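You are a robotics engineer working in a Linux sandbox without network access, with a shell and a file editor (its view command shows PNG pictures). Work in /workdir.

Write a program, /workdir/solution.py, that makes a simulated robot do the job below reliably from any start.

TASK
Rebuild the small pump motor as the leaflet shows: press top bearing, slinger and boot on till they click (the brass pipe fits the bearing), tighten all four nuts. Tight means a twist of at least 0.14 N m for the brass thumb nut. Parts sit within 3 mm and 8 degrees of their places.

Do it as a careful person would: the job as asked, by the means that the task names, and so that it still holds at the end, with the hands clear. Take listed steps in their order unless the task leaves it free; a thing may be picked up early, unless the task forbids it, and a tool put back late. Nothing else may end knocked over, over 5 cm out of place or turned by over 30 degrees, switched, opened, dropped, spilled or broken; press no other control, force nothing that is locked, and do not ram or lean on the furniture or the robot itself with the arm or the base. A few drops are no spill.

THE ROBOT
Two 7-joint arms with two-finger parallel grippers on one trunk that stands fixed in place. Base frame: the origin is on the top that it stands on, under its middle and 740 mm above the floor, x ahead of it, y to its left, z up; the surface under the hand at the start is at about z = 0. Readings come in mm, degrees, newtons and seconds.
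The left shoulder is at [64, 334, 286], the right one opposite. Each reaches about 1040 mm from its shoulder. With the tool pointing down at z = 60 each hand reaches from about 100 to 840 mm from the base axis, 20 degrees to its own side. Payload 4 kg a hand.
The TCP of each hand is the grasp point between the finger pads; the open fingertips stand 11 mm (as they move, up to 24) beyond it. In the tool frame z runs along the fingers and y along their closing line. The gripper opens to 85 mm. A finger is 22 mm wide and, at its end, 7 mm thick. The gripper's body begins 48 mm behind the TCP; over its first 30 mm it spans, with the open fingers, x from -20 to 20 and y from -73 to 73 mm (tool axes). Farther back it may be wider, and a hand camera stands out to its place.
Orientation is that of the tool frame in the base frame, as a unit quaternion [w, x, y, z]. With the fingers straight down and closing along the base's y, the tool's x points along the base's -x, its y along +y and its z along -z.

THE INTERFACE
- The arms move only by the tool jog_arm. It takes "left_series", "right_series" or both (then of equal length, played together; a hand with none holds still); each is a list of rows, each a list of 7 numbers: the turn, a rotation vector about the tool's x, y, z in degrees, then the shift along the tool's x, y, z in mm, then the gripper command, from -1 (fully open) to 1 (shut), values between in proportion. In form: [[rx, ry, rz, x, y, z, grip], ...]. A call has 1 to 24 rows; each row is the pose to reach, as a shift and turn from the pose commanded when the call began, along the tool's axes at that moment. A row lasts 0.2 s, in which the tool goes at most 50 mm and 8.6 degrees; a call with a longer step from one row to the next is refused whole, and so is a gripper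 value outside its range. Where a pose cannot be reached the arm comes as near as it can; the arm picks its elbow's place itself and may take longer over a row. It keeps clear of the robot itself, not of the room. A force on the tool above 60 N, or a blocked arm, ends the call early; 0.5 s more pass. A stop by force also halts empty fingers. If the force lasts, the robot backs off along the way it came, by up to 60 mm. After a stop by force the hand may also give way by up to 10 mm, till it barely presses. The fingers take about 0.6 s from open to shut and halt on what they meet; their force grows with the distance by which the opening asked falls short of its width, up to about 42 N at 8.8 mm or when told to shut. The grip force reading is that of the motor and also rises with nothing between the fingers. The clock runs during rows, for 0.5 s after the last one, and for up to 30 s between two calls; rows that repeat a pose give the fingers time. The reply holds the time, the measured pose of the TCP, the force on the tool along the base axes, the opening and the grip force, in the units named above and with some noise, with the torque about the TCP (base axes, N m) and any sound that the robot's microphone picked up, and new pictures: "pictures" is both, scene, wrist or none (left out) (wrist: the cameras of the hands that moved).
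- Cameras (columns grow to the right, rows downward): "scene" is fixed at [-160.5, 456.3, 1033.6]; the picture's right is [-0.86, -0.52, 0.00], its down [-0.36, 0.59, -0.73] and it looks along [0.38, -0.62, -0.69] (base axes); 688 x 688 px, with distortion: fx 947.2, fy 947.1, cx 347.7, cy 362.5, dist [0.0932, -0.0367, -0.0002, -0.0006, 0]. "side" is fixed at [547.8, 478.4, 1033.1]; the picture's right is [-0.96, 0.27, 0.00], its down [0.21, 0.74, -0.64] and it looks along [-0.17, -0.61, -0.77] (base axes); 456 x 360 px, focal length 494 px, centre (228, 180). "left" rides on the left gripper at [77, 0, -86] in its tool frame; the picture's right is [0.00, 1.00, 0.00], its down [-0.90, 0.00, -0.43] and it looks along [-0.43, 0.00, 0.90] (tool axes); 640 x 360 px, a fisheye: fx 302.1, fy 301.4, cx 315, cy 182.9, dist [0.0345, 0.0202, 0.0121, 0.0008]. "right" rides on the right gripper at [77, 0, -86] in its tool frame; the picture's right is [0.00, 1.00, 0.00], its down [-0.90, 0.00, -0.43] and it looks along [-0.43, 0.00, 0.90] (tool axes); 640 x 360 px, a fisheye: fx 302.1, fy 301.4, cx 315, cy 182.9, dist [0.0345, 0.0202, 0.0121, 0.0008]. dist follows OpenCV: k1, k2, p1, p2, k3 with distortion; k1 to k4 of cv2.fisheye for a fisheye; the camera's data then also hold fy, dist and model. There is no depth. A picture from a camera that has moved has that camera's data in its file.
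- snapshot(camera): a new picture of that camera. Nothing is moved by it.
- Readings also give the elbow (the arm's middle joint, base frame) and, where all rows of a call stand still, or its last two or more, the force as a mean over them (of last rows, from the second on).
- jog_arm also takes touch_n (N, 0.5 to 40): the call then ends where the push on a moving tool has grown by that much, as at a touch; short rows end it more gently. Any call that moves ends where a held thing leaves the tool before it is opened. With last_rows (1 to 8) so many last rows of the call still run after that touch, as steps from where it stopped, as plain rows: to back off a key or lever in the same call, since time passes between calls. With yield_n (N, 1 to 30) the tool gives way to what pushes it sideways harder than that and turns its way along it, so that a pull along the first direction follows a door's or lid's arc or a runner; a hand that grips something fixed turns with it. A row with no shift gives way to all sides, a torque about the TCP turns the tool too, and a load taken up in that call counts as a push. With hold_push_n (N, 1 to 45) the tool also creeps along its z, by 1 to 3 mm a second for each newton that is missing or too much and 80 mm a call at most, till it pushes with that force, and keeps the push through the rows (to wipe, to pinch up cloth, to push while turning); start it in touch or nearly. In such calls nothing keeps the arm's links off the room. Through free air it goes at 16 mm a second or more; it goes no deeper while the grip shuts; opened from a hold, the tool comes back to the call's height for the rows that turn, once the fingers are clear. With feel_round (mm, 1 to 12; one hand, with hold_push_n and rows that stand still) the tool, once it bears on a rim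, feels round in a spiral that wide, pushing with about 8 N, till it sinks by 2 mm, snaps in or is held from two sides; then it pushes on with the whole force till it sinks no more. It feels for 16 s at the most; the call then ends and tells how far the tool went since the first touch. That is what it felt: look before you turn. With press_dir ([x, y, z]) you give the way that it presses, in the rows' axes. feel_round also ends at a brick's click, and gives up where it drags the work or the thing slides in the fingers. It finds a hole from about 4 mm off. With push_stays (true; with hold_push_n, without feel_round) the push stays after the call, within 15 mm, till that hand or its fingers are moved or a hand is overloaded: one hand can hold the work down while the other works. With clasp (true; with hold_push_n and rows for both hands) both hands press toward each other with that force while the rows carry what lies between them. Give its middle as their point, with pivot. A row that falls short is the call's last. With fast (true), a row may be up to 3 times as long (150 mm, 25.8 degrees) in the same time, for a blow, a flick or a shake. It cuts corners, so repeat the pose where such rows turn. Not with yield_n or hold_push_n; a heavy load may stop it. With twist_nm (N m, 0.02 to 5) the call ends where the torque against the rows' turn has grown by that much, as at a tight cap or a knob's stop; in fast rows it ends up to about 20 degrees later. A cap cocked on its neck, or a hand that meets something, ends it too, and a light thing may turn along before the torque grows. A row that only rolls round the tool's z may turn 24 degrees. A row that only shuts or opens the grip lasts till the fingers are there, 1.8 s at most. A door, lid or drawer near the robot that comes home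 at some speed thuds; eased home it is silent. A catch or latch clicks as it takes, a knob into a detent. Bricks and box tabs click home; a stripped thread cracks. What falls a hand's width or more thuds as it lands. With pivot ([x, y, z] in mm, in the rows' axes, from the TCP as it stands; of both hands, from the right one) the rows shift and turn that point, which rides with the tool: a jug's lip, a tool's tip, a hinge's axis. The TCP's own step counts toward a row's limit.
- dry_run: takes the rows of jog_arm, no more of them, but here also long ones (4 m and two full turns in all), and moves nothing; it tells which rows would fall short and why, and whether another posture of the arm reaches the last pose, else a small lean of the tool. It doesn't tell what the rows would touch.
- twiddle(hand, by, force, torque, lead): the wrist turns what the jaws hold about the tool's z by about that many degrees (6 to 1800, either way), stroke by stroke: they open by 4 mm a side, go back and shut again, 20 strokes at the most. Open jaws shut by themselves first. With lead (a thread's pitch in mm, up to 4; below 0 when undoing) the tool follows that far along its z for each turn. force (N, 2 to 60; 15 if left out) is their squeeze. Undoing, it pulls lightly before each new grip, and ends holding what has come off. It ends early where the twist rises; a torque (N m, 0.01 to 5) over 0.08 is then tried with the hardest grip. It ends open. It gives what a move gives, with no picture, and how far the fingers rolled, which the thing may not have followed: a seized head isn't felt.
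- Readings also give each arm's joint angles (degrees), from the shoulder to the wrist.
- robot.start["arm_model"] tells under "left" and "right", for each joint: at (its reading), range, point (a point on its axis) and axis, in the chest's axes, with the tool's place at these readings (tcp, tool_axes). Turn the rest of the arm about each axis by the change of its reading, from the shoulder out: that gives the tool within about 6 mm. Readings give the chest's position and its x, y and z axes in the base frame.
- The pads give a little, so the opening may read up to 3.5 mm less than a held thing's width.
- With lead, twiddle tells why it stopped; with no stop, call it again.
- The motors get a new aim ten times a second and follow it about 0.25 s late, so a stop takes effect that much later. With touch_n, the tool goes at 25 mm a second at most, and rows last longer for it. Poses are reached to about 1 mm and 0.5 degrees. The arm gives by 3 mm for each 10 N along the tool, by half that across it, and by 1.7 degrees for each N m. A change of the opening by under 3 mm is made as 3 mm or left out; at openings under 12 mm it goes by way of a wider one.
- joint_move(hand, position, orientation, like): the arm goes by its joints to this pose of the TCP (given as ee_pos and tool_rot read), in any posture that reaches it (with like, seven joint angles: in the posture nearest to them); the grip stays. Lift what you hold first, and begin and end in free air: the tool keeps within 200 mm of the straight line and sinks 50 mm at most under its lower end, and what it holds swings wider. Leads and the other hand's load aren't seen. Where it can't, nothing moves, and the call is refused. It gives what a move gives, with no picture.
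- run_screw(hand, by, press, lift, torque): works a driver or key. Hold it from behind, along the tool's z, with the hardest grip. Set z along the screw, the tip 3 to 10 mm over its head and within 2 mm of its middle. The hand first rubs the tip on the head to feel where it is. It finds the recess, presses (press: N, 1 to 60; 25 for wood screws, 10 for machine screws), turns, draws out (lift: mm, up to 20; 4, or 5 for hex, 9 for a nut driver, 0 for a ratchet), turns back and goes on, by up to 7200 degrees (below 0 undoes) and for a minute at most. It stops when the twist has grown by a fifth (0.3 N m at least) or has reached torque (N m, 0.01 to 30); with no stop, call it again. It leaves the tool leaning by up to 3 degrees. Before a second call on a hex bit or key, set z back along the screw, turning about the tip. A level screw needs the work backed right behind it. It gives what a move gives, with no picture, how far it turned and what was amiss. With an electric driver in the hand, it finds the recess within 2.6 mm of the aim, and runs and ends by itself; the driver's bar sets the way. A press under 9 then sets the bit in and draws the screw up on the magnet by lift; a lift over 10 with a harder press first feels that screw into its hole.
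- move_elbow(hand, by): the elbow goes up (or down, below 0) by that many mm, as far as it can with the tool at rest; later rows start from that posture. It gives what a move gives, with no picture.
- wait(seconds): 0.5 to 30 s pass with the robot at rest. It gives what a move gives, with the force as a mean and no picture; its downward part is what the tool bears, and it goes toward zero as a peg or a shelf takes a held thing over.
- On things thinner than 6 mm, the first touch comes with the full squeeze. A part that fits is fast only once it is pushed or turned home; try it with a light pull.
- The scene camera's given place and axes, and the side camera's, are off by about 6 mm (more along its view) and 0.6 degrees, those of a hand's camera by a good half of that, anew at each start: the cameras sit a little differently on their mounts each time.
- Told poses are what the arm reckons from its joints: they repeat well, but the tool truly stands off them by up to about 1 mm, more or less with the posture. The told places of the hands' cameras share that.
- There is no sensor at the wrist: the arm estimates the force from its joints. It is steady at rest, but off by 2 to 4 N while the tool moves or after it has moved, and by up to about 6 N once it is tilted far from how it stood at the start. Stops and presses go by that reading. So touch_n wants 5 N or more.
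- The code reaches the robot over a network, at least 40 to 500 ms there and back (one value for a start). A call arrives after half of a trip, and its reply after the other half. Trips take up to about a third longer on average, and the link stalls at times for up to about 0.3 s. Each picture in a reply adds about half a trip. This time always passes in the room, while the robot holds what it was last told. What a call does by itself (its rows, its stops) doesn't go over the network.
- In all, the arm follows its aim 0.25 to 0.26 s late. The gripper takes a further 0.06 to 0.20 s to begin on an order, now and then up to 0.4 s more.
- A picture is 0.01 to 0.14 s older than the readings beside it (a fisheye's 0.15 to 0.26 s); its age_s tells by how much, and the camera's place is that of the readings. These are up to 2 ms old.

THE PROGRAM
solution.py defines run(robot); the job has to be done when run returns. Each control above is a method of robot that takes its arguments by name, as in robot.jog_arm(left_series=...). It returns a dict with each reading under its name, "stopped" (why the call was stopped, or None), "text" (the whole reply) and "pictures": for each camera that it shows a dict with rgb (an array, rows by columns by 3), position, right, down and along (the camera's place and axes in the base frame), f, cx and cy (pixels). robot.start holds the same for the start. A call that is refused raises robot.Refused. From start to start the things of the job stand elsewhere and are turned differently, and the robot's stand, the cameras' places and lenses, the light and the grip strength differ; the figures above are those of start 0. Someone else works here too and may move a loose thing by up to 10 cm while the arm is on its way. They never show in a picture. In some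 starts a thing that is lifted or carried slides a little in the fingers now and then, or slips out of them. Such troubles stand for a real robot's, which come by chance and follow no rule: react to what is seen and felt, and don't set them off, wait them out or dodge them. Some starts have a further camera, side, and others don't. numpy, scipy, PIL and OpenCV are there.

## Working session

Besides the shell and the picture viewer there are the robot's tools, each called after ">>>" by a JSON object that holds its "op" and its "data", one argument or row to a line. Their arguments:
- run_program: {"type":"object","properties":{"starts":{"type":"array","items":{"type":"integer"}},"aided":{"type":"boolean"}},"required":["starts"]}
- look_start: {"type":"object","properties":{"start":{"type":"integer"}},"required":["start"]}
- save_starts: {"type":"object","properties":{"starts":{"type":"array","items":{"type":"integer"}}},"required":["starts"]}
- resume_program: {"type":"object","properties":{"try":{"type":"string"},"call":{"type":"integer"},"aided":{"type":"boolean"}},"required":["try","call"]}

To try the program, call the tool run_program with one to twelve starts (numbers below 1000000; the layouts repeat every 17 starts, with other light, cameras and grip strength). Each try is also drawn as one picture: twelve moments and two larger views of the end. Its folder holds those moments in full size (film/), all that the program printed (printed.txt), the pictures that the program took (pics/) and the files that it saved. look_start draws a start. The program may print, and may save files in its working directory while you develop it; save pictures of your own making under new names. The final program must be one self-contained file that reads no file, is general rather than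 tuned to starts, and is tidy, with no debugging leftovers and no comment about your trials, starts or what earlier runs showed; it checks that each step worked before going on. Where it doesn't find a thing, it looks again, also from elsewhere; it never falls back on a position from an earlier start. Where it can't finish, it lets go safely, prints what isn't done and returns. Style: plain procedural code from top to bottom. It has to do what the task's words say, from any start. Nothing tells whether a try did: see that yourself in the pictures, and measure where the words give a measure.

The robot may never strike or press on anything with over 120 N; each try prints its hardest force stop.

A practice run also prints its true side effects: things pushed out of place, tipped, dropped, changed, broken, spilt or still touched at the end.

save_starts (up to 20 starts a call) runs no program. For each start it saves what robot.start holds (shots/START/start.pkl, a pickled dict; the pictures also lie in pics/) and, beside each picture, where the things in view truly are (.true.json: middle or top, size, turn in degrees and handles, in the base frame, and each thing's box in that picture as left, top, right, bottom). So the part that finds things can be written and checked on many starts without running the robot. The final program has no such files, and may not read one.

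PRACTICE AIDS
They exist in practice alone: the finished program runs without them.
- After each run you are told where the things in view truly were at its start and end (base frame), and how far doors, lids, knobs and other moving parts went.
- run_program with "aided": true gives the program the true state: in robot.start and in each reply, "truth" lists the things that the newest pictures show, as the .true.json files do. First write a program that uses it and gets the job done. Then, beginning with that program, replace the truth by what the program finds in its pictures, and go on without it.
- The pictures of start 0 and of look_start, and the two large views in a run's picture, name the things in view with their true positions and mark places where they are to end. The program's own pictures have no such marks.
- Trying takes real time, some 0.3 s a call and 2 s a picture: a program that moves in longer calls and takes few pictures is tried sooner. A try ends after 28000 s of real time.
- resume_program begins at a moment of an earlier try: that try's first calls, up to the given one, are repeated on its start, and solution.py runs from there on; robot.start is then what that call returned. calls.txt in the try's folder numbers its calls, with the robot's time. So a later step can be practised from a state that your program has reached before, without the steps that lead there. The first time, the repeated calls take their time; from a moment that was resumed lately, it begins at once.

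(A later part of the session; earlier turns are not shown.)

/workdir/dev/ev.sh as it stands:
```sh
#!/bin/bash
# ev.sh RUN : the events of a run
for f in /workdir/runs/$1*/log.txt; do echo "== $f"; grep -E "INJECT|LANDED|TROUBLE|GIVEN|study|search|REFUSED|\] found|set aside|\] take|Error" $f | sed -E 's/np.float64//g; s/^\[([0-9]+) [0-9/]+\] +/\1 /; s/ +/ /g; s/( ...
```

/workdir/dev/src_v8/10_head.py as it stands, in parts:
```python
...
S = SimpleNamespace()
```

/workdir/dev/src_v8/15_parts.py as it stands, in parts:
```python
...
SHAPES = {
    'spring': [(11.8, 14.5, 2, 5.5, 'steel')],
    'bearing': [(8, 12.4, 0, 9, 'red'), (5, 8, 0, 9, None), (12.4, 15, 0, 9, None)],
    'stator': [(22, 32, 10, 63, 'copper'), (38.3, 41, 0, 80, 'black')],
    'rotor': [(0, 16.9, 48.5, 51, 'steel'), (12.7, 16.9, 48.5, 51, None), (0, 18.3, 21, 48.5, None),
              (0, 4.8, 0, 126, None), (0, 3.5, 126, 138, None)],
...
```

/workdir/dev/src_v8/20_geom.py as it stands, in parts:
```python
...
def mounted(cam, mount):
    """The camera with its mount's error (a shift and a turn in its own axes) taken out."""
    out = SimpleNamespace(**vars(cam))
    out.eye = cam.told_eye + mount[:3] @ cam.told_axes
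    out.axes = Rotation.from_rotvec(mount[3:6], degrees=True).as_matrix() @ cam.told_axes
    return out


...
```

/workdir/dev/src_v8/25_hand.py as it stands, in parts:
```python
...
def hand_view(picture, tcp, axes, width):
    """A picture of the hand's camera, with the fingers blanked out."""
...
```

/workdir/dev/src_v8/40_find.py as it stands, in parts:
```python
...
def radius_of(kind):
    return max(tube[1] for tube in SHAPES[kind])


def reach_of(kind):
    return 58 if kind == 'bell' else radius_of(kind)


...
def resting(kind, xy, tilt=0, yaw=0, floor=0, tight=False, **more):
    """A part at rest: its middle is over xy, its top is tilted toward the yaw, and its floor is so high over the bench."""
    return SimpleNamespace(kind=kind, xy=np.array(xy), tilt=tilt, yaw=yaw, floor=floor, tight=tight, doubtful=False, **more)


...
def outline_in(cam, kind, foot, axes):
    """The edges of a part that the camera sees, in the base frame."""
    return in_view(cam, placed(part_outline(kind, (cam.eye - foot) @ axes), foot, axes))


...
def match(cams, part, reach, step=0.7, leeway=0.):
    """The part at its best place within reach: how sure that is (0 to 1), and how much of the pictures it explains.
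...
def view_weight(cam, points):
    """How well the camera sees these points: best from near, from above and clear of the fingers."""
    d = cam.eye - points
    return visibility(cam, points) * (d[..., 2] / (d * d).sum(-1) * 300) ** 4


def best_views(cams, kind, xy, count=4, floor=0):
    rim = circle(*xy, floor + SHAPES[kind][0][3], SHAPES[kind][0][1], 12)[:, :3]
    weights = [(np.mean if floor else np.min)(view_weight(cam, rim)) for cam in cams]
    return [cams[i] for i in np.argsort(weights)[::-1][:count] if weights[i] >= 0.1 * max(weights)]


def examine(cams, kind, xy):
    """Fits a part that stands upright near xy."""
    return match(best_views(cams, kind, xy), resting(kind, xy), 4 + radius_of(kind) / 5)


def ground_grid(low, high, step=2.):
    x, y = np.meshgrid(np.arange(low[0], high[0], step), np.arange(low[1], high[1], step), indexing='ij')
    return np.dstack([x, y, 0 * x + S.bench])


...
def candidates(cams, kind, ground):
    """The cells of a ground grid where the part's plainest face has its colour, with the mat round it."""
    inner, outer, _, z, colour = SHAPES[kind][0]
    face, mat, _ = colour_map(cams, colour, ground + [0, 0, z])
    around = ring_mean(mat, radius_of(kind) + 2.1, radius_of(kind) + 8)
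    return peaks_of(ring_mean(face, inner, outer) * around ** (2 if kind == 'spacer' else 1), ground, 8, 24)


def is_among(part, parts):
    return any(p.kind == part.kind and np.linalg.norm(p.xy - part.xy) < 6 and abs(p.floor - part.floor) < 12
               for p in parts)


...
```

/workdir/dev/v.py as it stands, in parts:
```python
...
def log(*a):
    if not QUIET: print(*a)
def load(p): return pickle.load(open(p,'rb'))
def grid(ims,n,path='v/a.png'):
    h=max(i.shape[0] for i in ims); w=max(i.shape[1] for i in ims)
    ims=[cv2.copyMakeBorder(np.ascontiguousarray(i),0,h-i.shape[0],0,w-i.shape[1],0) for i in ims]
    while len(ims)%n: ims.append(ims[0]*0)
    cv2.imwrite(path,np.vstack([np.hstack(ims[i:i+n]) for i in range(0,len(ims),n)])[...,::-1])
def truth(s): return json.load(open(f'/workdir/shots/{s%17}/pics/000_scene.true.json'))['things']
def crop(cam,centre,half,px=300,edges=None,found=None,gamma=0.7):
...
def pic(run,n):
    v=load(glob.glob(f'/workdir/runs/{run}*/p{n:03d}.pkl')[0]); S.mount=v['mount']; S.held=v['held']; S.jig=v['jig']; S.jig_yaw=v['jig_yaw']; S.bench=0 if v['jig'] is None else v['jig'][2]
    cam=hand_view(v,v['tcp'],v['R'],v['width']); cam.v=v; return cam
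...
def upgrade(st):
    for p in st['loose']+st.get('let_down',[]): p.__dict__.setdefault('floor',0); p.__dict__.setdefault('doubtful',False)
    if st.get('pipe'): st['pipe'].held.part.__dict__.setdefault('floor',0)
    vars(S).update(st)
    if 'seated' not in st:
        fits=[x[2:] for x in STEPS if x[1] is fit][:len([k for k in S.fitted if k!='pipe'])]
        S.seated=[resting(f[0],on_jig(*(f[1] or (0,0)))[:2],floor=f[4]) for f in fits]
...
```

```bash
cd /workdir; cat dev/src/30_edges.py; cat dev/src/45_room.py
```

```text
# ---------------------------------------------------------------- fitting outlines to edges

def circle(x, y, z, r, count=None):
    """Points on a level circle, each followed by its tangent."""
    count = count or int(np.clip(4 * r, 20, 64))
    a = (np.arange(count) + 0.5) * 2 * np.pi / count
    return np.stack([x + r * np.cos(a), y + r * np.sin(a), z + 0 * a, -np.sin(a), np.cos(a), 0 * a], 1)


def segment(a, b, count):
    a, b = np.array(a, float), np.array(b, float)
    along = a + (b - a) * (np.arange(count)[:, None] + 0.5) / count
    return np.hstack([along, np.tile((b - a) / np.linalg.norm(b - a), (count, 1))])


def flanks(x, y, r, z0, z1, eye):
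    """The two upright lines that bound a cylinder as it is seen from the eye."""
    d = eye[:2] - [x, y]
    if np.linalg.norm(d) < r + 20:
        return np.zeros((0, 6))
    half = math.degrees(math.acos(r / np.linalg.norm(d)))
    feet = [[x, y] + r * unit(bearing_of(d) + side * half) for side in (1, -1)]
    return np.vstack([segment([*p, z0], [*p, z1], int((z1 - z0) / 1.6) + 1) for p in feet])


def placed(edges, origin, axes):
    return np.hstack([edges[:, :3] @ axes.T + origin, edges[:, 3:] @ axes.T])


def hidden(points, eye, tubes, slack=0.35):
    """Which points lie behind tubes (inner radius, outer radius, foot, top) about the z axis."""
    d, out = eye - points, np.zeros(len(points), bool)
    d[d[:, 2] == 0, 2] = 1e-3
    nearest = -(points[:, :2] * d[:, :2]).sum(1) / ((d[:, :2] ** 2).sum(1) + 1e-9)
    for inner, outer, z0, z1 in tubes:
        t0, t1 = np.sort([(z - points[:, 2]) / d[:, 2] for z in (z0 + slack, z1 - slack)], 0).clip(0, 1)
        r = [np.hypot(*(points[:, :2] + t[:, None] * d[:, :2]).T) for t in (t0, t1, np.clip(nearest, t0, t1))]
        out |= (t1 > t0) & (r[2] < outer - slack) & (np.maximum(r[0], r[1]) > (inner + slack if inner else -1))
    return out


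def visibility(cam, points):
    """Whether points are in the picture, clear of the fingers and of the tubes that are given as the camera's screens."""
    seen = sample(cam.clear, project(cam, points))
    for origin, tubes in cam.screens:
        seen *= ~hidden(points.reshape(-1, 3) - origin, cam.eye - origin, tubes).reshape(seen.shape)
    return seen


def in_view(cam, edges):
    return edges[visibility(cam, edges[:, :3]) > 0.9]


def pixels_and_normals(cam, edges):
    pixels = project(cam, edges[:, :3])
    t = project(cam, edges[:, :3] + 0.1 * edges[:, 3:]) - pixels
    t /= np.linalg.norm(t, axis=1, keepdims=True) + 1e-9
    return pixels, np.stack([t[:, 1], -t[:, 0]], 1)


def lengths(cam, edges):
    """How much of each piece of an outline is left as the camera sees it slantwise."""
    rays = edges[:, :3] - cam.eye
    return np.linalg.norm(np.cross(rays, edges[:, 3:]), axis=1) / np.linalg.norm(rays, axis=1) + 1e-6


def shifted(cam, image, points, shifts):
    """The image at these points, for each small shift of them."""
    pixels = project(cam, points)
    slope = np.stack([project(cam, points + e) - pixels for e in np.eye(3)], -1)
    return sample(image, pixels + np.einsum('pij,sj->spi', slope, shifts))


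def edge_score(cam, edges, shifts):
    """For each shift of the outline, how well it lies on edges of its own direction (up to 1)."""
    if not len(edges):
        return np.zeros(len(shifts))
    n, t = pixels_and_normals(cam, edges)[1], shifted(cam, cam.tensor, edges[:, :3], shifts)
    across = t[..., 0] * n[:, 0] ** 2 + 2 * t[..., 1] * n[:, 0] * n[:, 1] + t[..., 2] * n[:, 1] ** 2
    g = np.sqrt(np.maximum(across, 0)) - np.sqrt(np.maximum(t[..., 0] + t[..., 2] - across, 0))
    return np.average(g / (np.abs(g) + 12), 1, lengths(cam, edges))


def nearest_edges(cam, pixels, normals, reach):
    """The strongest edge near each pixel along its normal: where it lies, and its weight."""
    s = np.arange(-math.ceil(2 * reach) - 3, math.ceil(2 * reach) + 4) * 0.5
    tangents = np.stack([-normals[:, 1], normals[:, 0]], 1)
    profile = sum(sample(cam.image, (pixels + k * tangents)[:, None] + s[:, None] * normals[:, None])
                  for k in (-1, 0, 1)) / 3
    g, s = np.linalg.norm(profile[:, 3:] - profile[:, :-3], axis=2), s[2:-3] + 0.25
    peaks = g[:, 1:-1] * (g[:, 1:-1] >= np.maximum(g[:, :-2], g[:, 2:]))
    i, rows = np.argmax(peaks * np.exp(-0.5 * (1.5 * s / reach) ** 2), 1), np.arange(len(g))
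    a, b, c = g[rows, i], g[rows, i + 1], g[rows, i + 2]
    offset = s[i] + 0.25 * np.clip((a - c) / np.minimum(a - 2 * b + c, -1e-6), -1, 1)
    return pixels + offset[:, None] * normals, np.clip((peaks[rows, i] - 4) / 16, 0, 1)


def fit_edges(model, start, spread, reaches=(2.5, 2, 1.5), prior=None):
    """Fits model(x), a list of (camera, outline), to the pictures.

    Returns x and the share of the outline that lies on an edge.
    """
    x, spread = np.array(start, float), np.array(spread, float)
    prior = x.copy() if prior is None else np.array(prior, float)
    if sum(len(edges) for _, edges in model(x)) < 8:
        return x, 0.
    for reach in reaches:
        found = []
        for cam, edges in model(x):
            pixels, normals = pixels_and_normals(cam, edges)
            found.append((normals, *nearest_edges(cam, pixels, normals, reach)))

        def misfit(x):
            return np.concatenate([((project(cam, edges[:, :3]) - at) * normals).sum(1)
                                   for (cam, edges), (normals, at, _) in zip(model(x), found)])

        strength, r0 = np.concatenate([f[2] for f in found]), misfit(x)
        slope = np.stack([(misfit(x + 0.01 * e) - r0) / 0.01 for e in np.eye(len(x))], 1)
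        step = np.zeros(len(x))
        for k in range(6):
            w = strength / (1 + ((r0 + slope @ step) / max(0.4, reach / (2 + k))) ** 2)
            normal = slope.T @ (w[:, None] * slope) + np.diag(spread ** -2)
            step = -np.linalg.solve(normal, slope.T @ (w * r0) + (x - prior) / spread ** 2)
        x = x + step
    S.dbg = (model(x), found, np.sqrt(np.diag(np.linalg.inv(normal))))  #DBG
    return x, float(np.mean((np.abs(r0 + slope @ step) < 0.7) & (strength > 0.2)))


# ---------------------------------------------------------------- room for the hand

CELL = 2.
JIG_REACH = 110
LEVELS = np.r_[0:20:4, 20:160:5, 160:400:20]
BODY = [(-20, 20, 0, 68, -95, -48), (38, 99, 0, 18, -125, -81), (-58, -30, 0, 20, -118, -82), (35, 80, 0, 46, -170, -135)]


def map_ground():
    return ground_grid(S.jig[:2] + [-480, -560], S.jig[:2] + [420, 460], CELL)


def jig_ground():
    return ground_grid(S.jig[:2] - JIG_REACH, S.jig[:2] + JIG_REACH, CELL)


def footprint(part, closely=False):
    """Discs (middle, radius, height) that cover a loose part."""
    if not part.tilt and not closely:
        return [(part.xy, reach_of(part.kind), part.floor + height_of(part.kind) + 8 * (part.kind == 'capacitor'))]
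    foot, axes = frame_of(part)
    return [(point[:2], outer, point[2] + outer * abs(axes[2, 0]) - S.bench) for _, outer, z0, z1, _ in SHAPES[part.kind]
            for point in foot + axes[:, 2] * np.linspace(z0, z1, 2 + int((z1 - z0) / outer))[:, None]]


def map_bench(cams):
    """Maps the heights of all that isn't a loose part: what the mat was never seen through is solid."""
    ground = map_ground()
    bare = [cv2.morphologyEx(np.float32(likeness(cam, 'mat') > 0.5) * cam.clear, cv2.MORPH_OPEN, np.ones((3, 3)))
            for cam in cams]
    heights = np.full(ground.shape[:2], 110, np.float32)
    for z in (80, 60, 45, 30, 20, 10, 1):
        for cam, mat in zip(cams, bare):
            heights[sample(mat, project(cam, ground + [0, 0, z])) > 0.5] = z - 1
    wall = np.argmax((heights == 0).sum(0) > 60)
    S.corner = ground[0, 0, :2]
    for xy, radius, _ in itertools.chain(*map(footprint, S.loose)):
        draw_disc(heights, xy, radius + 5, 0)
    x, y = np.moveaxis((ground - S.jig) @ spin(S.jig_yaw), 2, 0)[:2]
    heights[(abs(x) < 80) & (y > -75) & (y < 105)] = 0
    heights = cv2.morphologyEx(heights, cv2.MORPH_OPEN, np.ones((3, 3)))
    heights[(abs(x) < 65) & (abs(y) < 62)] = PLATE
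    heights[np.hypot(abs(x) - 58, abs(y) - 54) < 5] = 12
    ahead = ground[:, 0, 0] > S.jig[0] + 120
    solid = heights[ahead] > 0
    heights[ahead] = solid * (np.cumsum(solid, 0) * CELL * 1.8 + 4)
    heights[:, :wall] = 999
    for pillar in (S.base, (0, 0), S.base * [1, -1]):
        draw_disc(heights, pillar, 50, 999)
    S.heights, S.wall = heights, ground[0, wall, 1]


def draw_disc(heights, xy, radius, height):
    x, y = ((np.asarray(xy) - S.corner) / CELL * 16).round().astype(int).tolist()
    cv2.circle(heights, (y, x), int(radius / CELL * 16), float(height), -1, shift=4)


def motor_tubes():
    """What stands on the jig now, as upright tubes (place, inner radius, outer radius, foot, top)."""
    fixed = JIG_TUBES + [tube for kind in S.fitted for tube in ADDED_TUBES.get(kind, [])]
    return ([(on_jig(*xy)[:2], *sizes) for xy, *sizes in fixed]
            + [(p.xy, *np.add(tube[:4], [0, 0, p.floor, p.floor])) for p in S.seated for tube in SHAPES[p.kind]])


def screened(cams):
    """These views, with the jig and the motor hiding what lies behind them. Their relief is noted, shrunk and grown a little."""
    heights, screens = motor_heights(jig_ground()), {}
    S.relief = cv2.erode(heights, np.ones((3, 3))), cv2.dilate(heights, np.ones((3, 3)))
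    for xy, *tube in motor_tubes():
        if tube[1] > 7.5 and tube[3] - tube[2] > 3:
            screens.setdefault((*xy, S.bench), []).append(tube)
    return [SimpleNamespace(**{**vars(cam), 'screens': list(screens.items())}) for cam in cams]


def motor_heights(ground):
    x, y = np.moveaxis((ground - S.jig) @ spin(S.jig_yaw), 2, 0)[:2]
    heights = np.float32((abs(x) < 65) & (abs(y) < 62)) * PLATE
    for xy, inner, outer, _, top in motor_tubes():
        r = np.linalg.norm(ground[..., :2] - xy, axis=2)
        heights[(r >= inner) & (r < outer + 0.5) & (heights < top)] = top
    return heights


def motor_envelope(fitted):
    """Discs (middle, radius, height) that cover the motor with these parts fitted."""
    return [(S.jig[:2], 42, 132 if 'bell' in fitted else 103 if 'stator' in fitted else 31),
            (S.jig[:2], 15, (SHAFT_TOP + 32 * ('pipe' in S.fitted)) * ('rotor' in fitted)),
            (on_jig(*CUP)[:2], 16, 84 if 'capacitor' in fitted else 32),
            *[(on_jig(*stud)[:2], 11 if 'bell' in fitted else 3, 138 if 'nut' in fitted else 131) for stud in STUDS]]


def free_room(but=(), finished=False, margin=0, floor=0):
    """For each level, how far each cell is from anything that rises above it.

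    Some loose parts may be left out, the rest given a margin, and the motor taken as finished.
    For work on a floor of the jig, the motor is taken closely, and what hardly rises over that floor is left out.
    """
    heights = S.heights.copy()
    discs = [(xy, radius + margin, height) for p in S.loose if not any(p is other for other in but)
             for xy, radius, height in footprint(p, floor > PLATE)]
    if floor:
        heights = np.maximum(heights, motor_heights(map_ground()))
    else:
        discs += motor_envelope(SHAPES if finished else S.fitted)
    for xy, radius, height in discs:
        disc = np.zeros_like(heights)
        draw_disc(disc, xy, radius, height)
        heights = np.maximum(heights, disc)
    if floor:
        heights[heights < floor + 6] = 0
    return np.array([cv2.distanceTransform(np.uint8(heights <= level), cv2.DIST_L2, 5) for level in LEVELS]) * CELL - 1


def gap(room, points, below=3):
    """The least level distance from these points to anything that rises to within `below` of them."""
    level = np.maximum(np.searchsorted(LEVELS, points[:, 2] - S.bench - below, 'right') - 1, 0)
    cells = np.clip(((points[:, :2] - S.corner) / CELL).round().astype(int), 0, np.array(room.shape[1:]) - 1)
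    return room[level, cells[:, 0], cells[:, 1]].min()


@functools.lru_cache(None)
def hand_points(width):
    """Points on the fingers, and on the rest of the hand and the wrist, in the tool frame."""
    fingers, body = (np.vstack([box_points(box, step) * [1, side, 1] for box in boxes for side in (1, -1)])
                     for boxes, step in ((finger_boxes(width), 8), (BODY, 12)))
    wrist = [circle(0, 0, z, 38 if z > -170 else 45, 24)[:, :3] for z in range(-99, -340, -20)]
    return fingers, np.vstack([body, *wrist])


def hand_gap(room, tcp, axes, width):
    """How much room the hand has to spare; its body is given 4 mm more than its fingers."""
    fingers, body = (points @ axes.T + tcp for points in hand_points(round(width)))
    return min(gap(room, fingers), gap(room, body, 6) - 4) if body[:, 2].min() > S.bench + 11 else -1


def on_jig(x, y, z=0):
    return S.jig + spin(S.jig_yaw) @ [x, y, z]
```

```bash
cd /workdir; export OMP_NUM_THREADS=1; cat > dev/t70.py <<'E'
exec(open('dev/v.py').read())
st=load('runs/034_start8/state_0.pkl'); upgrade(st)
print([(t['name'],t['centre']) for t in truth(8) if 'bear' in t['name']])
import re
n=len(re.findall('picture',open('runs/034_start8/log.txt').read().split('=== step 0')[0]))
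cams=[pic('034_start8',i) for i in range(1,n+1)]
upgrade(st)
cams=[mounted(c,S.mount) if i<5 and not c.v['mount'].any() else c for i,c in enumerate(cams)]
xy=np.array([99,-597.])
bv=best_views(cams,'bearing',xy,8)
for c in bv: print(c.eye, view_weight(c,np.array([[*xy,0]])))
p=examine(cams,'bearing',xy); print(p)
ground = ground_grid(S.jig[:2] + [-420, -490], S.jig[:2] + [190, 240])
print(candidates(cams,'bearing',ground))
grid([crop(c,[*xy,4],50,300) for c in bv],4)
E
python3 dev/t70.py
```

```text
[('small ball bearing', [222.0, -265.0, 5.0]), ('small ball bearing', [99.0, -597.0, 5.0])]
[ 131.591 -660.454  349.547] [0.461]
[ 154.163 -628.396  389.426] [0.317]
[ 271.79  -591.055  349.549] [0.226]
[ 274.964 -607.797  389.628] [0.167]
namespace(kind='bearing', xy=array([  97.6, -596.3]), tilt=0, yaw=0, floor=0, tight=False, doubtful=False, sure=np.float64(0.13048563341148522), edges=np.float64(0.5745927667533766), merit=np.float64(1.8717586825517125))
[array([ 219.8  , -264.447]), array([207.8  , -58.447]), array([  97.8  , -596.447]), array([281.8  , -80.447]), array([ 273.8  , -332.447]), array([ 479.8  , -552.447]), array([ 275.8  , -232.447]), array([ 475.8  , -156.447]), array([ 323.8  , -198.447]), array([ 233.8  , -656.447]), array([313.8  , -66.447]), array([ 307.8  , -434.447]), array([ 257.8  , -598.447]), array([ 201.8  , -576.447]), array([ 381.8  , -234.447]), array([ 177.8  , -630.447]), array([ 181.8  , -316.447]), array([ 229.8  , -586.447]), array([ 187.8  , -604.447]), array([ 381.8  , -332.447]), array([ 475.8  , -396.447]), array([ 203.8  , -644.447]), array([ 475.8  , -428.447]), array([ 473.8  , -214.447])]
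```

View /workdir/v/a.png

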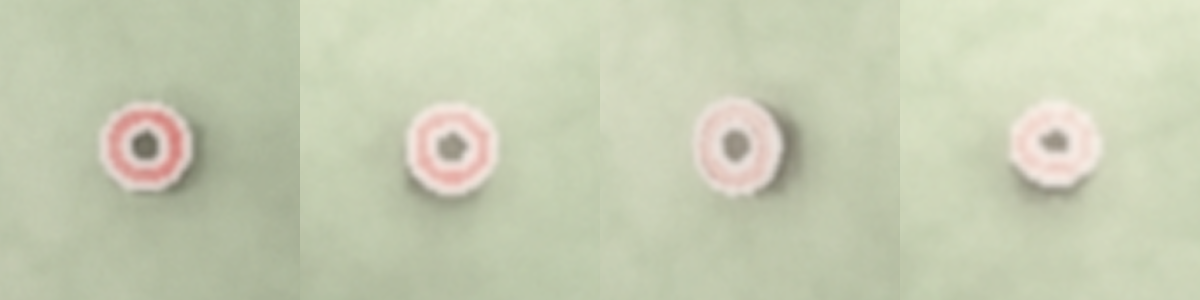

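```bash
cd /workdir; export OMP_NUM_THREADS=1; cat > dev/t71.py <<'E'
exec(open('dev/v.py').read())
import re,os
for run in sys.argv[1:]:
    run=os.path.basename(run)
    st=load(f'runs/{run}/state_0.pkl')
    n=len(re.findall(r'\]\s+picture \d',open(f'runs/{run}/log.txt').read().split('] found')[0]))
    cams=[pic(run+'/',i) for i in range(1,n+1)] if 0 else []
    for i in range(1,n+1):
        v=load(f'runs/{run}/p{i:03d}.pkl'); S.mount=st['mount']; S.held=None; S.jig=st['jig']; S.jig_yaw=st['jig_yaw']; S.bench=st['jig'][2]
        cams.append(hand_view(v,v['tcp'],v['R'],v['width']))
    upgrade(st)
    ground = ground_grid(S.jig[:2] + [-420, -490], S.jig[:2] + [190, 240])
    matches = [examine(cams, kind, xy) for kind in SHAPES for xy in candidates(cams, kind, ground)]
    true=[p for p in matches if is_among(p,S.loose)]
    false=[p for p in matches if np.abs(p.xy - S.jig[:2]).max() >= 62 and not any(np.linalg.norm(p.xy-q.xy)<radius_of(p.kind)+reach_of(q.kind)-6 for q in S.loose)]
    f=lambda ps:[(p.kind[:4],round(float(p.sure),2),round(float(p.edges),2),round(float(p.merit),1)) for p in ps]
    best=[max((p for p in true if is_among(p,[q])),key=lambda p:p.sure) for q in S.loose if is_among(q,true)]
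    print(run,'true',f(sorted(best,key=lambda p:p.sure)[:4]),'\n      false',f(sorted(false,key=lambda p:-p.sure)[:6]),flush=True)
E
(python3 dev/t71.py runs/034_* runs/033_* > /tmp/a.txt &  python3 dev/t71.py runs/031_* runs/030_* > /tmp/b.txt; wait); cat /tmp/a.txt /tmp/b.txt
```

```text
034_start12 true [('spri', 0.21, 0.19, 2.3), ('slee', 0.24, 0.63, 1.7), ('capa', 0.31, 0.6, 3.9), ('bell', 0.31, 0.53, 3.3)] 
      false [('bell', 0.12, 0.24, 1.7), ('boot', 0.1, 0.25, 1.3), ('roto', 0.08, 0.15, 1.2), ('bear', 0.07, 0.43, 1.0), ('boot', 0.06, 0.18, 0.8), ('spac', 0.06, 0.1, 0.4)]
034_start2 true [('fan', 0.27, 0.47, 3.5), ('bell', 0.31, 0.53, 3.3), ('capa', 0.34, 0.6, 3.8), ('bear', 0.39, 0.77, 5.4)] 
      false [('bell', 0.12, 0.23, 1.7), ('boot', 0.09, 0.25, 1.2), ('roto', 0.09, 0.16, 1.4), ('bear', 0.08, 0.4, 1.1), ('spri', 0.07, 0.18, 0.7), ('boot', 0.07, 0.19, 0.9)]
034_start5 true [('bear', 0.31, 0.71, 4.2), ('bell', 0.33, 0.55, 3.5), ('capa', 0.34, 0.59, 4.3), ('slee', 0.34, 0.7, 2.9)] 
      false [('bell', 0.12, 0.24, 1.7), ('boot', 0.1, 0.27, 1.4), ('roto', 0.09, 0.16, 1.4), ('bear', 0.08, 0.42, 1.1), ('boot', 0.07, 0.21, 1.0), ('boot', 0.07, 0.21, 0.8)]
034_start8 true [('capa', 0.2, 0.48, 2.6), ('fan', 0.21, 0.44, 2.4), ('bell', 0.27, 0.56, 2.9), ('roto', 0.28, 0.36, 4.4)] 
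      false [('bell', 0.13, 0.27, 1.7), ('spac', 0.1, 0.18, 0.9), ('bear', 0.1, 0.55, 1.1), ('spri', 0.1, 0.43, 0.8), ('boot', 0.1, 0.26, 1.3), ('roto', 0.08, 0.15, 1.2)]
033_start1 true [('roto', 0.29, 0.34, 3.4), ('slin', 0.29, 0.6, 3.3), ('bell', 0.32, 0.48, 3.4), ('capa', 0.37, 0.62, 4.6)] 
      false [('bell', 0.14, 0.24, 2.0), ('boot', 0.1, 0.26, 1.4), ('roto', 0.09, 0.17, 1.4), ('boot', 0.07, 0.21, 0.7), ('slee', 0.06, 0.2, 0.5), ('fan', 0.06, 0.39, 0.8)]
033_start10 true [('bell', 0.31, 0.54, 3.3), ('capa', 0.31, 0.6, 4.1), ('spac', 0.32, 0.54, 2.9), ('stat', 0.33, 0.71, 4.4)] 
      false [('bear', 0.1, 0.44, 1.4), ('bell', 0.09, 0.23, 1.3), ('roto', 0.07, 0.14, 1.1), ('slee', 0.07, 0.22, 0.5), ('spac', 0.07, 0.12, 0.4), ('boot', 0.07, 0.2, 0.8)]
033_start14 true [('bear', 0.21, 0.62, 2.2), ('capa', 0.26, 0.52, 3.4), ('bell', 0.3, 0.53, 3.2), ('nut', 0.3, 0.6, 2.7)] 
      false [('pipe', 0.3, 0.39, 2.0), ('bell', 0.14, 0.27, 1.9), ('boot', 0.1, 0.27, 1.3), ('roto', 0.08, 0.14, 1.0), ('bear', 0.07, 0.28, 0.8), ('roto', 0.07, 0.14, 1.0)]
033_start4 true [('capa', 0.25, 0.48, 3.2), ('roto', 0.28, 0.38, 4.5), ('slin', 0.3, 0.54, 3.5), ('bear', 0.31, 0.71, 4.3)] 
      false [('bell', 0.1, 0.22, 1.5), ('boot', 0.1, 0.25, 1.3), ('roto', 0.08, 0.15, 1.2), ('bear', 0.08, 0.4, 1.1), ('boot', 0.06, 0.2, 0.7), ('spri', 0.06, 0.1, 0.6)]
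031_start208 true [('capa', 0.3, 0.56, 3.9), ('roto', 0.33, 0.42, 5.2), ('fan', 0.34, 0.64, 2.5), ('slin', 0.35, 0.61, 4.1)] 
      false [('bell', 0.12, 0.24, 1.7), ('boot', 0.1, 0.27, 1.4), ('bear', 0.08, 0.44, 1.1), ('roto', 0.08, 0.15, 1.2), ('boot', 0.08, 0.22, 1.0), ('boot', 0.07, 0.22, 0.9)]
031_start209 true [('bear', 0.31, 0.69, 4.3), ('capa', 0.34, 0.58, 4.3), ('bell', 0.34, 0.53, 3.7), ('slee', 0.34, 0.69, 2.8)] 
      false [('bell', 0.13, 0.25, 1.9), ('boot', 0.1, 0.27, 1.3), ('roto', 0.09, 0.15, 1.3), ('bear', 0.08, 0.43, 1.1), ('boot', 0.07, 0.21, 1.0), ('boot', 0.07, 0.21, 0.8)]
031_start212 true [('fan', 0.29, 0.49, 3.7), ('bear', 0.3, 0.75, 3.3), ('roto', 0.34, 0.43, 5.3), ('capa', 0.35, 0.58, 4.5)] 
      false [('pipe', 0.16, 0.26, 1.8), ('roto', 0.14, 0.25, 2.1), ('bell', 0.12, 0.21, 1.7), ('boot', 0.11, 0.38, 1.5), ('nut', 0.11, 0.37, 1.0), ('boot', 0.1, 0.26, 1.3)]
031_start213 true [('spac', 0.28, 0.39, 2.5), ('roto', 0.33, 0.4, 5.2), ('bear', 0.33, 0.7, 4.6), ('bell', 0.35, 0.56, 4.4)] 
      false [('bell', 0.11, 0.24, 1.5), ('boot', 0.11, 0.27, 1.4), ('bear', 0.09, 0.44, 1.3), ('roto', 0.08, 0.16, 1.3), ('boot', 0.08, 0.21, 1.0), ('boot', 0.06, 0.18, 0.7)]
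030_start205 true [('slin', 0.27, 0.6, 3.2), ('bell', 0.28, 0.52, 3.0), ('spri', 0.29, 0.26, 2.9), ('roto', 0.3, 0.36, 3.6)] 
      false [('bell', 0.12, 0.24, 1.7), ('boot', 0.1, 0.27, 1.3), ('roto', 0.09, 0.17, 1.5), ('boot', 0.07, 0.21, 0.9), ('bear', 0.07, 0.41, 0.9), ('boot', 0.06, 0.2, 0.8)]
030_start206 true [('fan', 0.31, 0.52, 4.0), ('bell', 0.33, 0.54, 3.5), ('stat', 0.38, 0.66, 6.4), ('roto', 0.41, 0.49, 4.7)] 
      false [('bell', 0.11, 0.25, 1.6), ('boot', 0.1, 0.27, 1.3), ('bear', 0.07, 0.42, 1.0), ('roto', 0.07, 0.16, 1.1), ('boot', 0.07, 0.2, 0.8), ('pipe', 0.06, 0.26, 0.6)]
030_start207 true [('fan', 0.26, 0.5, 3.2), ('bell', 0.27, 0.54, 2.9), ('boot', 0.3, 0.72, 4.0), ('bear', 0.3, 0.7, 4.2)] 
      false [('bell', 0.13, 0.24, 1.8), ('spac', 0.08, 0.16, 0.7), ('boot', 0.07, 0.2, 1.0), ('bear', 0.07, 0.44, 1.0), ('roto', 0.07, 0.13, 1.1), ('boot', 0.07, 0.21, 0.8)]
030_start234 true [('fan', 0.22, 0.4, 2.7), ('spri', 0.27, 0.23, 2.3), ('stat', 0.3, 0.66, 4.8), ('bell', 0.3, 0.51, 3.8)] 
      false [('boot', 0.1, 0.26, 1.3), ('bear', 0.09, 0.45, 1.3), ('bell', 0.09, 0.23, 1.3), ('boot', 0.08, 0.22, 1.0), ('roto', 0.08, 0.15, 1.2), ('boot', 0.07, 0.2, 0.8)]
```

```bash
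cd /workdir; dev/ev.sh 034_start12 0 230 | head -60; grep -n inspect runs/034_start12/log.txt | head -20 | cut -c1-150
```

```text
== /workdir/runs/034_start12/log.txt
79 INJECT bearing at [120. 126.] z 212 t 1 fitted 1 over rotor
79 TROUBLE injected drop of the bearing 
94 found 18 of 19
94 search [('bea', [485.0, -50.0], 67, 0, (0.07), (0.65)), ('bea', [414.0, -719.0], 69, 0, (0.07), (0.56)), ('bea', [373.0, -287.0], 74, 0, (0.05), (0.48)), ('bea', [318.0, -382.0], 64, 0, (0.04), (0.44))]
103 study bearing [485. -50.3] 0.0 3 [([485.6, -71.5], 90, 82, 0, (0.01), (0.1)), ([485.6, -71.5], 90, 262, 0, (0.01), (0.1)), ([481.5, -72.0], 90, 284, 0, (0.01), (0.06))]
106 study bearing [ 414.2 -718.5] 0.0 1 [([419.1, -713.6], 51, 270, 0, (0.09), (0.56)), ([398.5, -720.5], 90, 90, 0, (0.02), (0.16)), ([398.5, -720.5], 90, 270, 0, (0.02), (0.16))]
117 study bearing [ 373.2 -287.4] 0.0 3 [([374.1, -283.0], 56, 272, 0, (0.05), (0.46)), ([372.6, -271.2], 90, 76, 0, (0.03), (0.36)), ([389.3, -283.0], 71, 92, 0, (0.02), (0.21))]
124 search [('bea', [332.0, -213.0], 90, 19, (0.07), (0.81)), ('bea', [381.0, -154.0], 0, 32, (0.06), (0.67)), ('bea', [375.0, -231.0], 64, 24, (0.07), (0.63)), ('bea', [381.0, -184.0], 60, 6, (0.06), (0.55))]
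134 study bearing [ 331.9 -213. ] 18.88 3 [([340.8, -228.3], 64, 186, 22, (0.06), (0.65)), ([342.7, -217.0], 90, 342, 23, (0.04), (0.48)), ([343.1, -212.5], 74, 333, 20, (0.04), (0.35))]
146 study bearing [ 381.3 -153.6] 32.0 3 [([379.8, -150.2], 0, 0, 32, (0.04), (0.53)), ([374.8, -168.8], 90, 268, 32, (0.04), (0.49)), ([374.8, -168.8], 90, 88, 32, (0.04), (0.49))]
158 study bearing [ 374.9 -231.1] 23.88 3 [([380.2, -231.1], 0, 0, 18, (0.06), (0.69)), ([375.9, -219.4], 56, 112, 24, (0.07), (0.66)), ([371.9, -245.8], 53, 255, 26, (0.05), (0.53))]
173 found 18 of 19
173 search [('rot', [499.0, -107.0], 0, 0, (0.17), (2.36)), ('rot', [499.0, -107.0], 0, 0, (0.17), (2.31)), ('rot', [499.0, -107.0], 0, 0, (0.17), (2.3)), ('rot', [405.0, -648.0], 0, 0, (0.07), (0.8)), ('rot', [-51.0, -316.0], 60,
179 study rotor [ 498.8 -106.9] 0 3 [([500.3, -106.4], 0, 0, 0, (0.3), (4.13)), ([492.4, -105.4], 54, 189, 0, (0.02), (0.25)), ([497.8, -116.9], 52, 265, 0, (0.01), (0.18))]
179 search [('bea', [329.0, -291.0], 90, 0, (0.05), (0.58)), ('bea', [517.0, -83.0], 90, 0, (0.04), (0.48))]
188 study bearing [ 328.8 -291.3] 0.0 3 [([333.2, -287.9], 90, 87, 0, (0.03), (0.4)), ([333.2, -287.9], 90, 267, 0, (0.03), (0.39)), ([343.0, -285.9], 90, 184, 0, (0.02), (0.29))]
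199 study bearing [517.1 -83.5] 0.0 3 [([505.3, -101.2], 32, 222, 0, (0.01), (0.11)), ([502.9, -97.8], 53, 158, 0, (0.01), (0.1)), ([512.2, -101.6], 90, 202, 0, (0.01), (0.08))]
206 search [('bea', [331.0, -250.0], 90, 21, (0.08), (0.94))]
218 study bearing [ 331.5 -249.8] 20.75 3 [([340.7, -233.0], 71, 180, 19, (0.06), (0.62)), ([329.5, -235.6], 90, 21, 21, (0.04), (0.5)), ([331.5, -238.0], 48, 14, 21, (0.03), (0.32))]
224 take bearing [117.9 -97. 27.7 10. 5. ] 42
233 set aside bearing [231.2 -76.4 27.4 -9.7 5. ]
242 take bearing [229.8 -76.1 27.7 5.3 0. ] 42
259 set aside bearing [439.2 -30.8 28.2 161.2 -0. ]
267 take bearing [439.8 -31.1 27.7 351.2 0. ] 42
288 take stator [ 347.2 -347.8 68. 425. 0. ] 85
303 take rotor [ 499.7 -105.8 126.5 -0. 0. ] 22
311 INJECT rotor at [35. 36.] z 292 t 0.71 fitted 3 
311 TROUBLE injected drop of the rotor 
326 found 15 of 17
326 search [('rot', [408.0, -644.0], 57, 0, (0.08), (0.82))]
330 study rotor [ 408.2 -644.2] 0.0 2 [([394.3, -644.2], 59, 111, 0, (0.05), (0.52)), ([381.5, -608.5], 0, 0, 0, (0.04), (0.48)), ([396.3, -643.2], 34, 282, 0, (0.03), (0.38))]
330 search [('rot', [346.0, -248.0], 65, 72, (0.26), (2.69)), ('rot', [387.0, -226.0], 60, 72, (0.16), (1.87)), ('rot', [382.0, -229.0], 90, 81, (0.1), (1.51)), ('rot', [375.0, -215.0], 30, 35, (0.08), (0.84))]
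336 study rotor [ 345.7 -248.2] 72.0 3 [([374.4, -215.0], 29, 84, 63, (0.15), (1.78)), ([311.5, -249.7], 118, 128, 73, (0.06), (0.8)), ([375.4, -222.0], 90, 82, 70, (0.05), (0.76))]
342 study rotor [ 386.6 -225.7] 72.0 3 [([366.3, -218.7], 22, 131, 63, (0.16), (1.9)), ([362.3, -222.7], 58, 167, 70, (0.13), (1.7)), ([375.2, -210.8], 52, 80, 72, (0.11), (1.4))]
348 study rotor [ 381.7 -229.2] 80.62 3 [([363.3, -204.4], 57, 121, 81, (0.14), (1.73)), ([361.8, -219.3], 29, 169, 71, (0.11), (1.34)), ([346.9, -235.2], 38, 189, 71, (0.1), (1.28))]
348 search [('bea', [409.0, -719.0], 67, 0, (0.07), (0.57))]
354 study bearing [ 409. -718.5] 0.0 2 [([401.6, -721.9], 90, 82, 0, (0.04), (0.4)), ([401.6, -721.9], 90, 262, 0, (0.04), (0.4)), ([404.6, -714.1], 69, 273, 0, (0.05), (0.37))]
354 search [('bea', [361.0, -237.0], 60, 85, (0.06), (0.62)), ('bea', [352.0, -246.0], 90, 96, (0.05), (0.58)), ('bea', [381.0, -153.0], 0, 32, (0.05), (0.52)), ('bea', [380.0, -170.0], 90, 29, (0.06), (0.5))]
361 study bearing [ 361.5 -236.9] 85.0 3 [([357.5, -240.8], 90, 216, 88, (0.07), (0.82)), ([357.5, -240.8], 90, 36, 88, (0.07), (0.82)), ([357.1, -244.2], 44, 228, 86, (0.07), (0.63))]
367 study bearing [ 352.4 -246. ] 96.38 3 [([354.4, -249.5], 90, 216, 96, (0.06), (0.71)), ([354.4, -249.5], 90, 36, 96, (0.06), (0.71)), ([355.8, -246.6], 53, 207, 93, (0.07), (0.67))]
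374 study bearing [ 380.8 -152.6] 32.0 3 [([379.9, -151.1], 0, 0, 30, (0.05), (0.63)), ([373.9, -155.1], 51, 234, 32, (0.04), (0.45)), ([375.4, -153.1], 41, 264, 29, (0.03), (0.34))]
388 found 15 of 17
388 search [('rot', [-50.0, -320.0], 63, 0, (0.05), (0.61))]
394 study rotor [ -49.8 -320.2] 0.0 2 [([-68.7, -321.2], 59, 271, 0, (0.05), (0.52)), ([-70.2, -244.7], 34, 89, 0, (0.04), (0.4)), ([7.2, -348.9], 0, 0, 0, (0.04), (0.4))]
394 search [('rot', [347.0, -248.0], 90, 91, (0.2), (2.95)), ('rot', [375.0, -244.0], 30, 62, (0.17), (2.05))]
401 study rotor [ 347.1 -248.3] 90.62 3 [([361.5, -251.8], 61, 215, 97, (0.1), (1.28)), ([387.8, -250.8], 63, 308, 91, (0.1), (1.22)), ([380.8, -252.3], 32, 284, 81, (0.07), (0.86))]
407 study rotor [ 374.7 -243.6] 62.22 3 [([371.8, -218.3], 24, 98, 62, (0.19), (2.41)), ([371.3, -236.1], 58, 309, 62, (0.09), (1.13)), ([374.2, -235.2], 62, 320, 62, (0.09), (1.07))]
407 search [('bea', [373.0, -149.0], 39, 0, (0.08), (0.86))]
418 study bearing [ 373. -149.2] 0.0 3 [([379.3, -164.4], 90, 114, 0, (0.04), (0.43)), ([379.3, -164.4], 90, 294, 0, (0.04), (0.43)), ([364.6, -155.1], 60, 316, 0, (0.03), (0.35))]
418 search [('bea', [349.0, -260.0], 90, 128, (0.04), (0.42))]
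430 study bearing [ 349.3 -260.4] 128.18 3 [([328.1, -261.9], 90, 280, 127, (0.04), (0.48)), ([328.1, -261.9], 90, 100, 127, (0.04), (0.48)), ([338.0, -254.1], 53, 30, 129, (0.03), (0.34))]
430 TROUBLE the hand has no room to take the rotor 
446 found 15 of 17
446 search [('rot', [405.0, -648.0], 0, 0, (0.07), (0.79))]
450 study rotor [ 405.3 -647.7] 0 2 [([381.5, -609.6], 0, 0, 0, (0.04), (0.48)), ([397.3, -643.7], 60, 99, 0, (0.04), (0.45)), ([399.8, -659.1], 60, 202, 0, (0.04), (0.41))]
450 search [('rot', [346.0, -248.0], 65, 72, (0.25), (2.52)), ('rot', [385.0, -222.0], 56, 70, (0.17), (1.93)), ('rot', [380.0, -226.0], 90, 81, (0.1), (1.48)), ('rot', [376.0, -214.0], 30, 34, (0.07), (0.71))]
456 study rotor [ 345.7 -247.7] 72.0 3 [([374.4, -215.0], 29, 85, 63, (0.16), (1.85)), ([375.9, -227.4], 90, 29, 73, (0.05), (0.77)), ([308.0, -252.7], 117, 129, 72, (0.06), (0.72))]
462 study rotor [ 385.1 -222.2] 69.5 3 [([369.3, -219.2], 24, 139, 60, (0.15), (1.84)), ([362.8, -222.7], 59, 166, 70, (0.13), (1.62)), ([363.3, -227.2], 63, 184, 70, (0.12), (1.45))]
468 study rotor [ 380.2 -226.2] 81.25 3 [([350.4, -245.1], 54, 215, 79, (0.14), (1.82)), ([374.7, -213.8], 30, 85, 65, (0.14), (1.75)), ([377.7, -219.3], 90, 62, 80, (0.06), (1.01))]
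231:[122 307/445] inspect bearing -0.03 0.01 24 0.12
235:[124 310/450] inspect bearing 0.23 0.28 -6 0.21
378:[204 603/1062] inspect bearing -0.03 0.01 24 0.12
382:[206 605/1066] inspect bearing 0.25 0.3 -4 0.21
409:[222 680/1180] inspect bearing 0.4 0.42 -6 0.21
413:[224 683/1184] inspect bearing 0.41 0.43 -4 0.23
526:[285 791/1352] inspect bearing 0.84 0.84 0 0.99
564:[303 838/1416] inspect stator 0.56 0.56 2 0.87
975:[497 1959/4583] inspect rotor 0.16 0.16 2 0.7
```

```bash
cd /workdir; export OMP_NUM_THREADS=1; sed -n '226,236p;404,414p' runs/034_start12/log.txt | cut -c1-150; grep -n "TRUTH" runs/034_start12/log.txt | head -8 | cut -c1-160
```

```text
[119 302/438]     jog_a  [ 432.3 -104.9  205.1  -30.    -0. ] w 45.1 g0 F [0.2 2.8 1.4] 
[120 305/441]     joint  [ 500.  -106.4  205.2    0.    -0. ] w 45.1 g0 F [-0.7  1.1 -1.4] 
[121 306/442]     jog_a  [ 499.8 -106.3  163.9    0.    -0. ] w 45.1 g0 F [-0.5  1.5  0.3] 
[122 307/445]     jog_a  [ 499.8 -106.3  164.     0.    -0. ] w 45.1 g0 F [-0.6  1.3  0. ] 
[122 307/445]     picture 38 2
[122 307/445] inspect bearing -0.03 0.01 24 0.12
[123 309/447]     jog_a  [ 499.9 -106.3  134.9    0.    -0. ] w 45.1 g0 F [-0.2  3.6 -0.5] 
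[124 310/449]     jog_a  [ 499.8 -106.4  135.2    0.    -0. ] w 45.1 g0 F [-0.2  3.6 -0.4] 
[124 310/449]     picture 39 2
[124 310/450] inspect bearing 0.23 0.28 -6 0.21
[124 310/468] search [('bea', [332.0, -213.0], 90, 19, np.float64(0.07), np.float64(0.81)), ('bea', [381.0, -154.0], 0, 32, np.float64(0.06), np.float
[219 670/1167]     jog_a  [ 232.7 -170.7  125.8 -110.    -0. ] w 85.2 g0 F [-0.4  1.8  1.5] 
[220 678/1176]     joint  [ 380.  -230.8  204.9    0.    -0. ] w 85.2 g0 F [-0.2  3.6  0.5] 
[221 679/1178]     jog_a  [ 379.3 -231.2  135.     0.    -0. ] w 85.2 g0 F [-1.4  0.2  1.3] 
[222 680/1180]     jog_a  [ 379.5 -231.2  135.3    0.    -0. ] w 85.2 g0 F [-1.5  0.4  1.2] 
[222 680/1180]     picture 70 2
[222 680/1180] inspect bearing 0.4 0.42 -6 0.21
[223 682/1181]     jog_a  [ 379.5 -231.2  135.2    0.    -0. ] w 85.2 g0 F [-1.5  0.4  1.3] 
[224 683/1184]     jog_a  [ 379.5 -231.2  135.2    0.    -0. ] w 85.2 g0 F [-1.5  0.4  1.3] 
[224 683/1184]     picture 71 2
[224 683/1184] inspect bearing 0.41 0.43 -4 0.23
[224 683/1188] take bearing [117.9 -97.   27.7  10.    5. ] 42
69:[39 100/144]     TRUTH wave spring [500.0, -107.0, 4.0] yaw -19.0 tilt 0 [0.0, 8.0]
96:[52 121/174]     TRUTH wave spring [381.0, -232.0, 18.0] yaw -20.0 tilt 0 [14.0, 22.0]
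129:[68 150/217]     TRUTH small rotor [501.0, -107.0, 69.0] yaw -65.0 tilt 0 [0.0, 138.0]
150:[79 184/258]     TRUTH small ball bearing [500.0, -105.0, 137.0] yaw -129.0 tilt 35 [121.0, 153.0]
444:[241 711/1230]     TRUTH small ball bearing [230.0, -76.0, 5.0] yaw -15.0 tilt 0 [0.0, 9.0]
473:[255 730/1260]     TRUTH small ball bearing [501.0, -108.0, 58.0] yaw -117.0 tilt 2 [53.0, 64.0]
491:[266 756/1306]     TRUTH small ball bearing [440.0, -32.0, 5.0] yaw 140.0 tilt 0 [0.0, 9.0]
522:[283 788/1347]     TRUTH small ball bearing [380.0, -232.0, 27.0] yaw 148.0 tilt 0 [22.0, 31.0]
```

```bash
cd /workdir; export OMP_NUM_THREADS=1; cat > dev/t72.py <<'E'
exec(open('dev/v.py').read())
ims=[]
for n in (38,39):
    c=pic('034_start12',n)
    ims.append(crop(c,[500,-107,58],40,400,outline_in(c,'bearing',np.array([500.5,-107.5,S.bench+54]),np.eye(3))))
    ims.append(crop(c,[500,-107,58],40,400))
    st=load('runs/034_start12/state_2.pkl'); upgrade(st)
    print([p.xy for p in S.loose if p.kind=='rotor'],S.bench)
    for z in range(46,64,2):
        p=match([c],resting('bearing',[500,-106.4],floor=z),3,0.5); print(n,z,p.xy,round(p.sure,2),round(p.edges,2),round(p.merit,2))
grid(ims,4)
E
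python3 dev/t72.py
```

```text
[array([ 202.369, -239.813])] 0.03174422052243504
38 46 [ 501.5 -105.9] 0.05 0.27 0.37
38 48 [ 502.  -105.9] 0.05 0.29 0.4
38 50 [ 502.5 -105.9] 0.05 0.3 0.41
38 52 [ 502.5 -105.9] 0.05 0.29 0.4
38 54 [ 503.  -106.4] 0.04 0.25 0.36
38 56 [ 503.  -106.4] 0.04 0.21 0.31
38 58 [ 503.  -106.4] 0.03 0.18 0.26
38 60 [ 503.  -106.4] 0.03 0.16 0.24
38 62 [ 503.  -106.4] 0.02 0.13 0.2
[array([ 202.369, -239.813])] 0.03174422052243504
39 46 [ 502.  -105.9] 0.05 0.3 0.42
39 48 [ 502.5 -105.9] 0.05 0.32 0.44
39 50 [ 502.5 -105.9] 0.05 0.29 0.4
39 52 [ 503.  -106.4] 0.04 0.25 0.35
39 54 [ 502.5 -104.9] 0.04 0.22 0.33
39 56 [ 502.5 -105.4] 0.04 0.2 0.31
39 58 [ 503.  -106.4] 0.03 0.17 0.27
39 60 [ 503.  -106.4] 0.02 0.11 0.16
39 62 [ 502.  -108.4] 0.02 0.1 0.13
```

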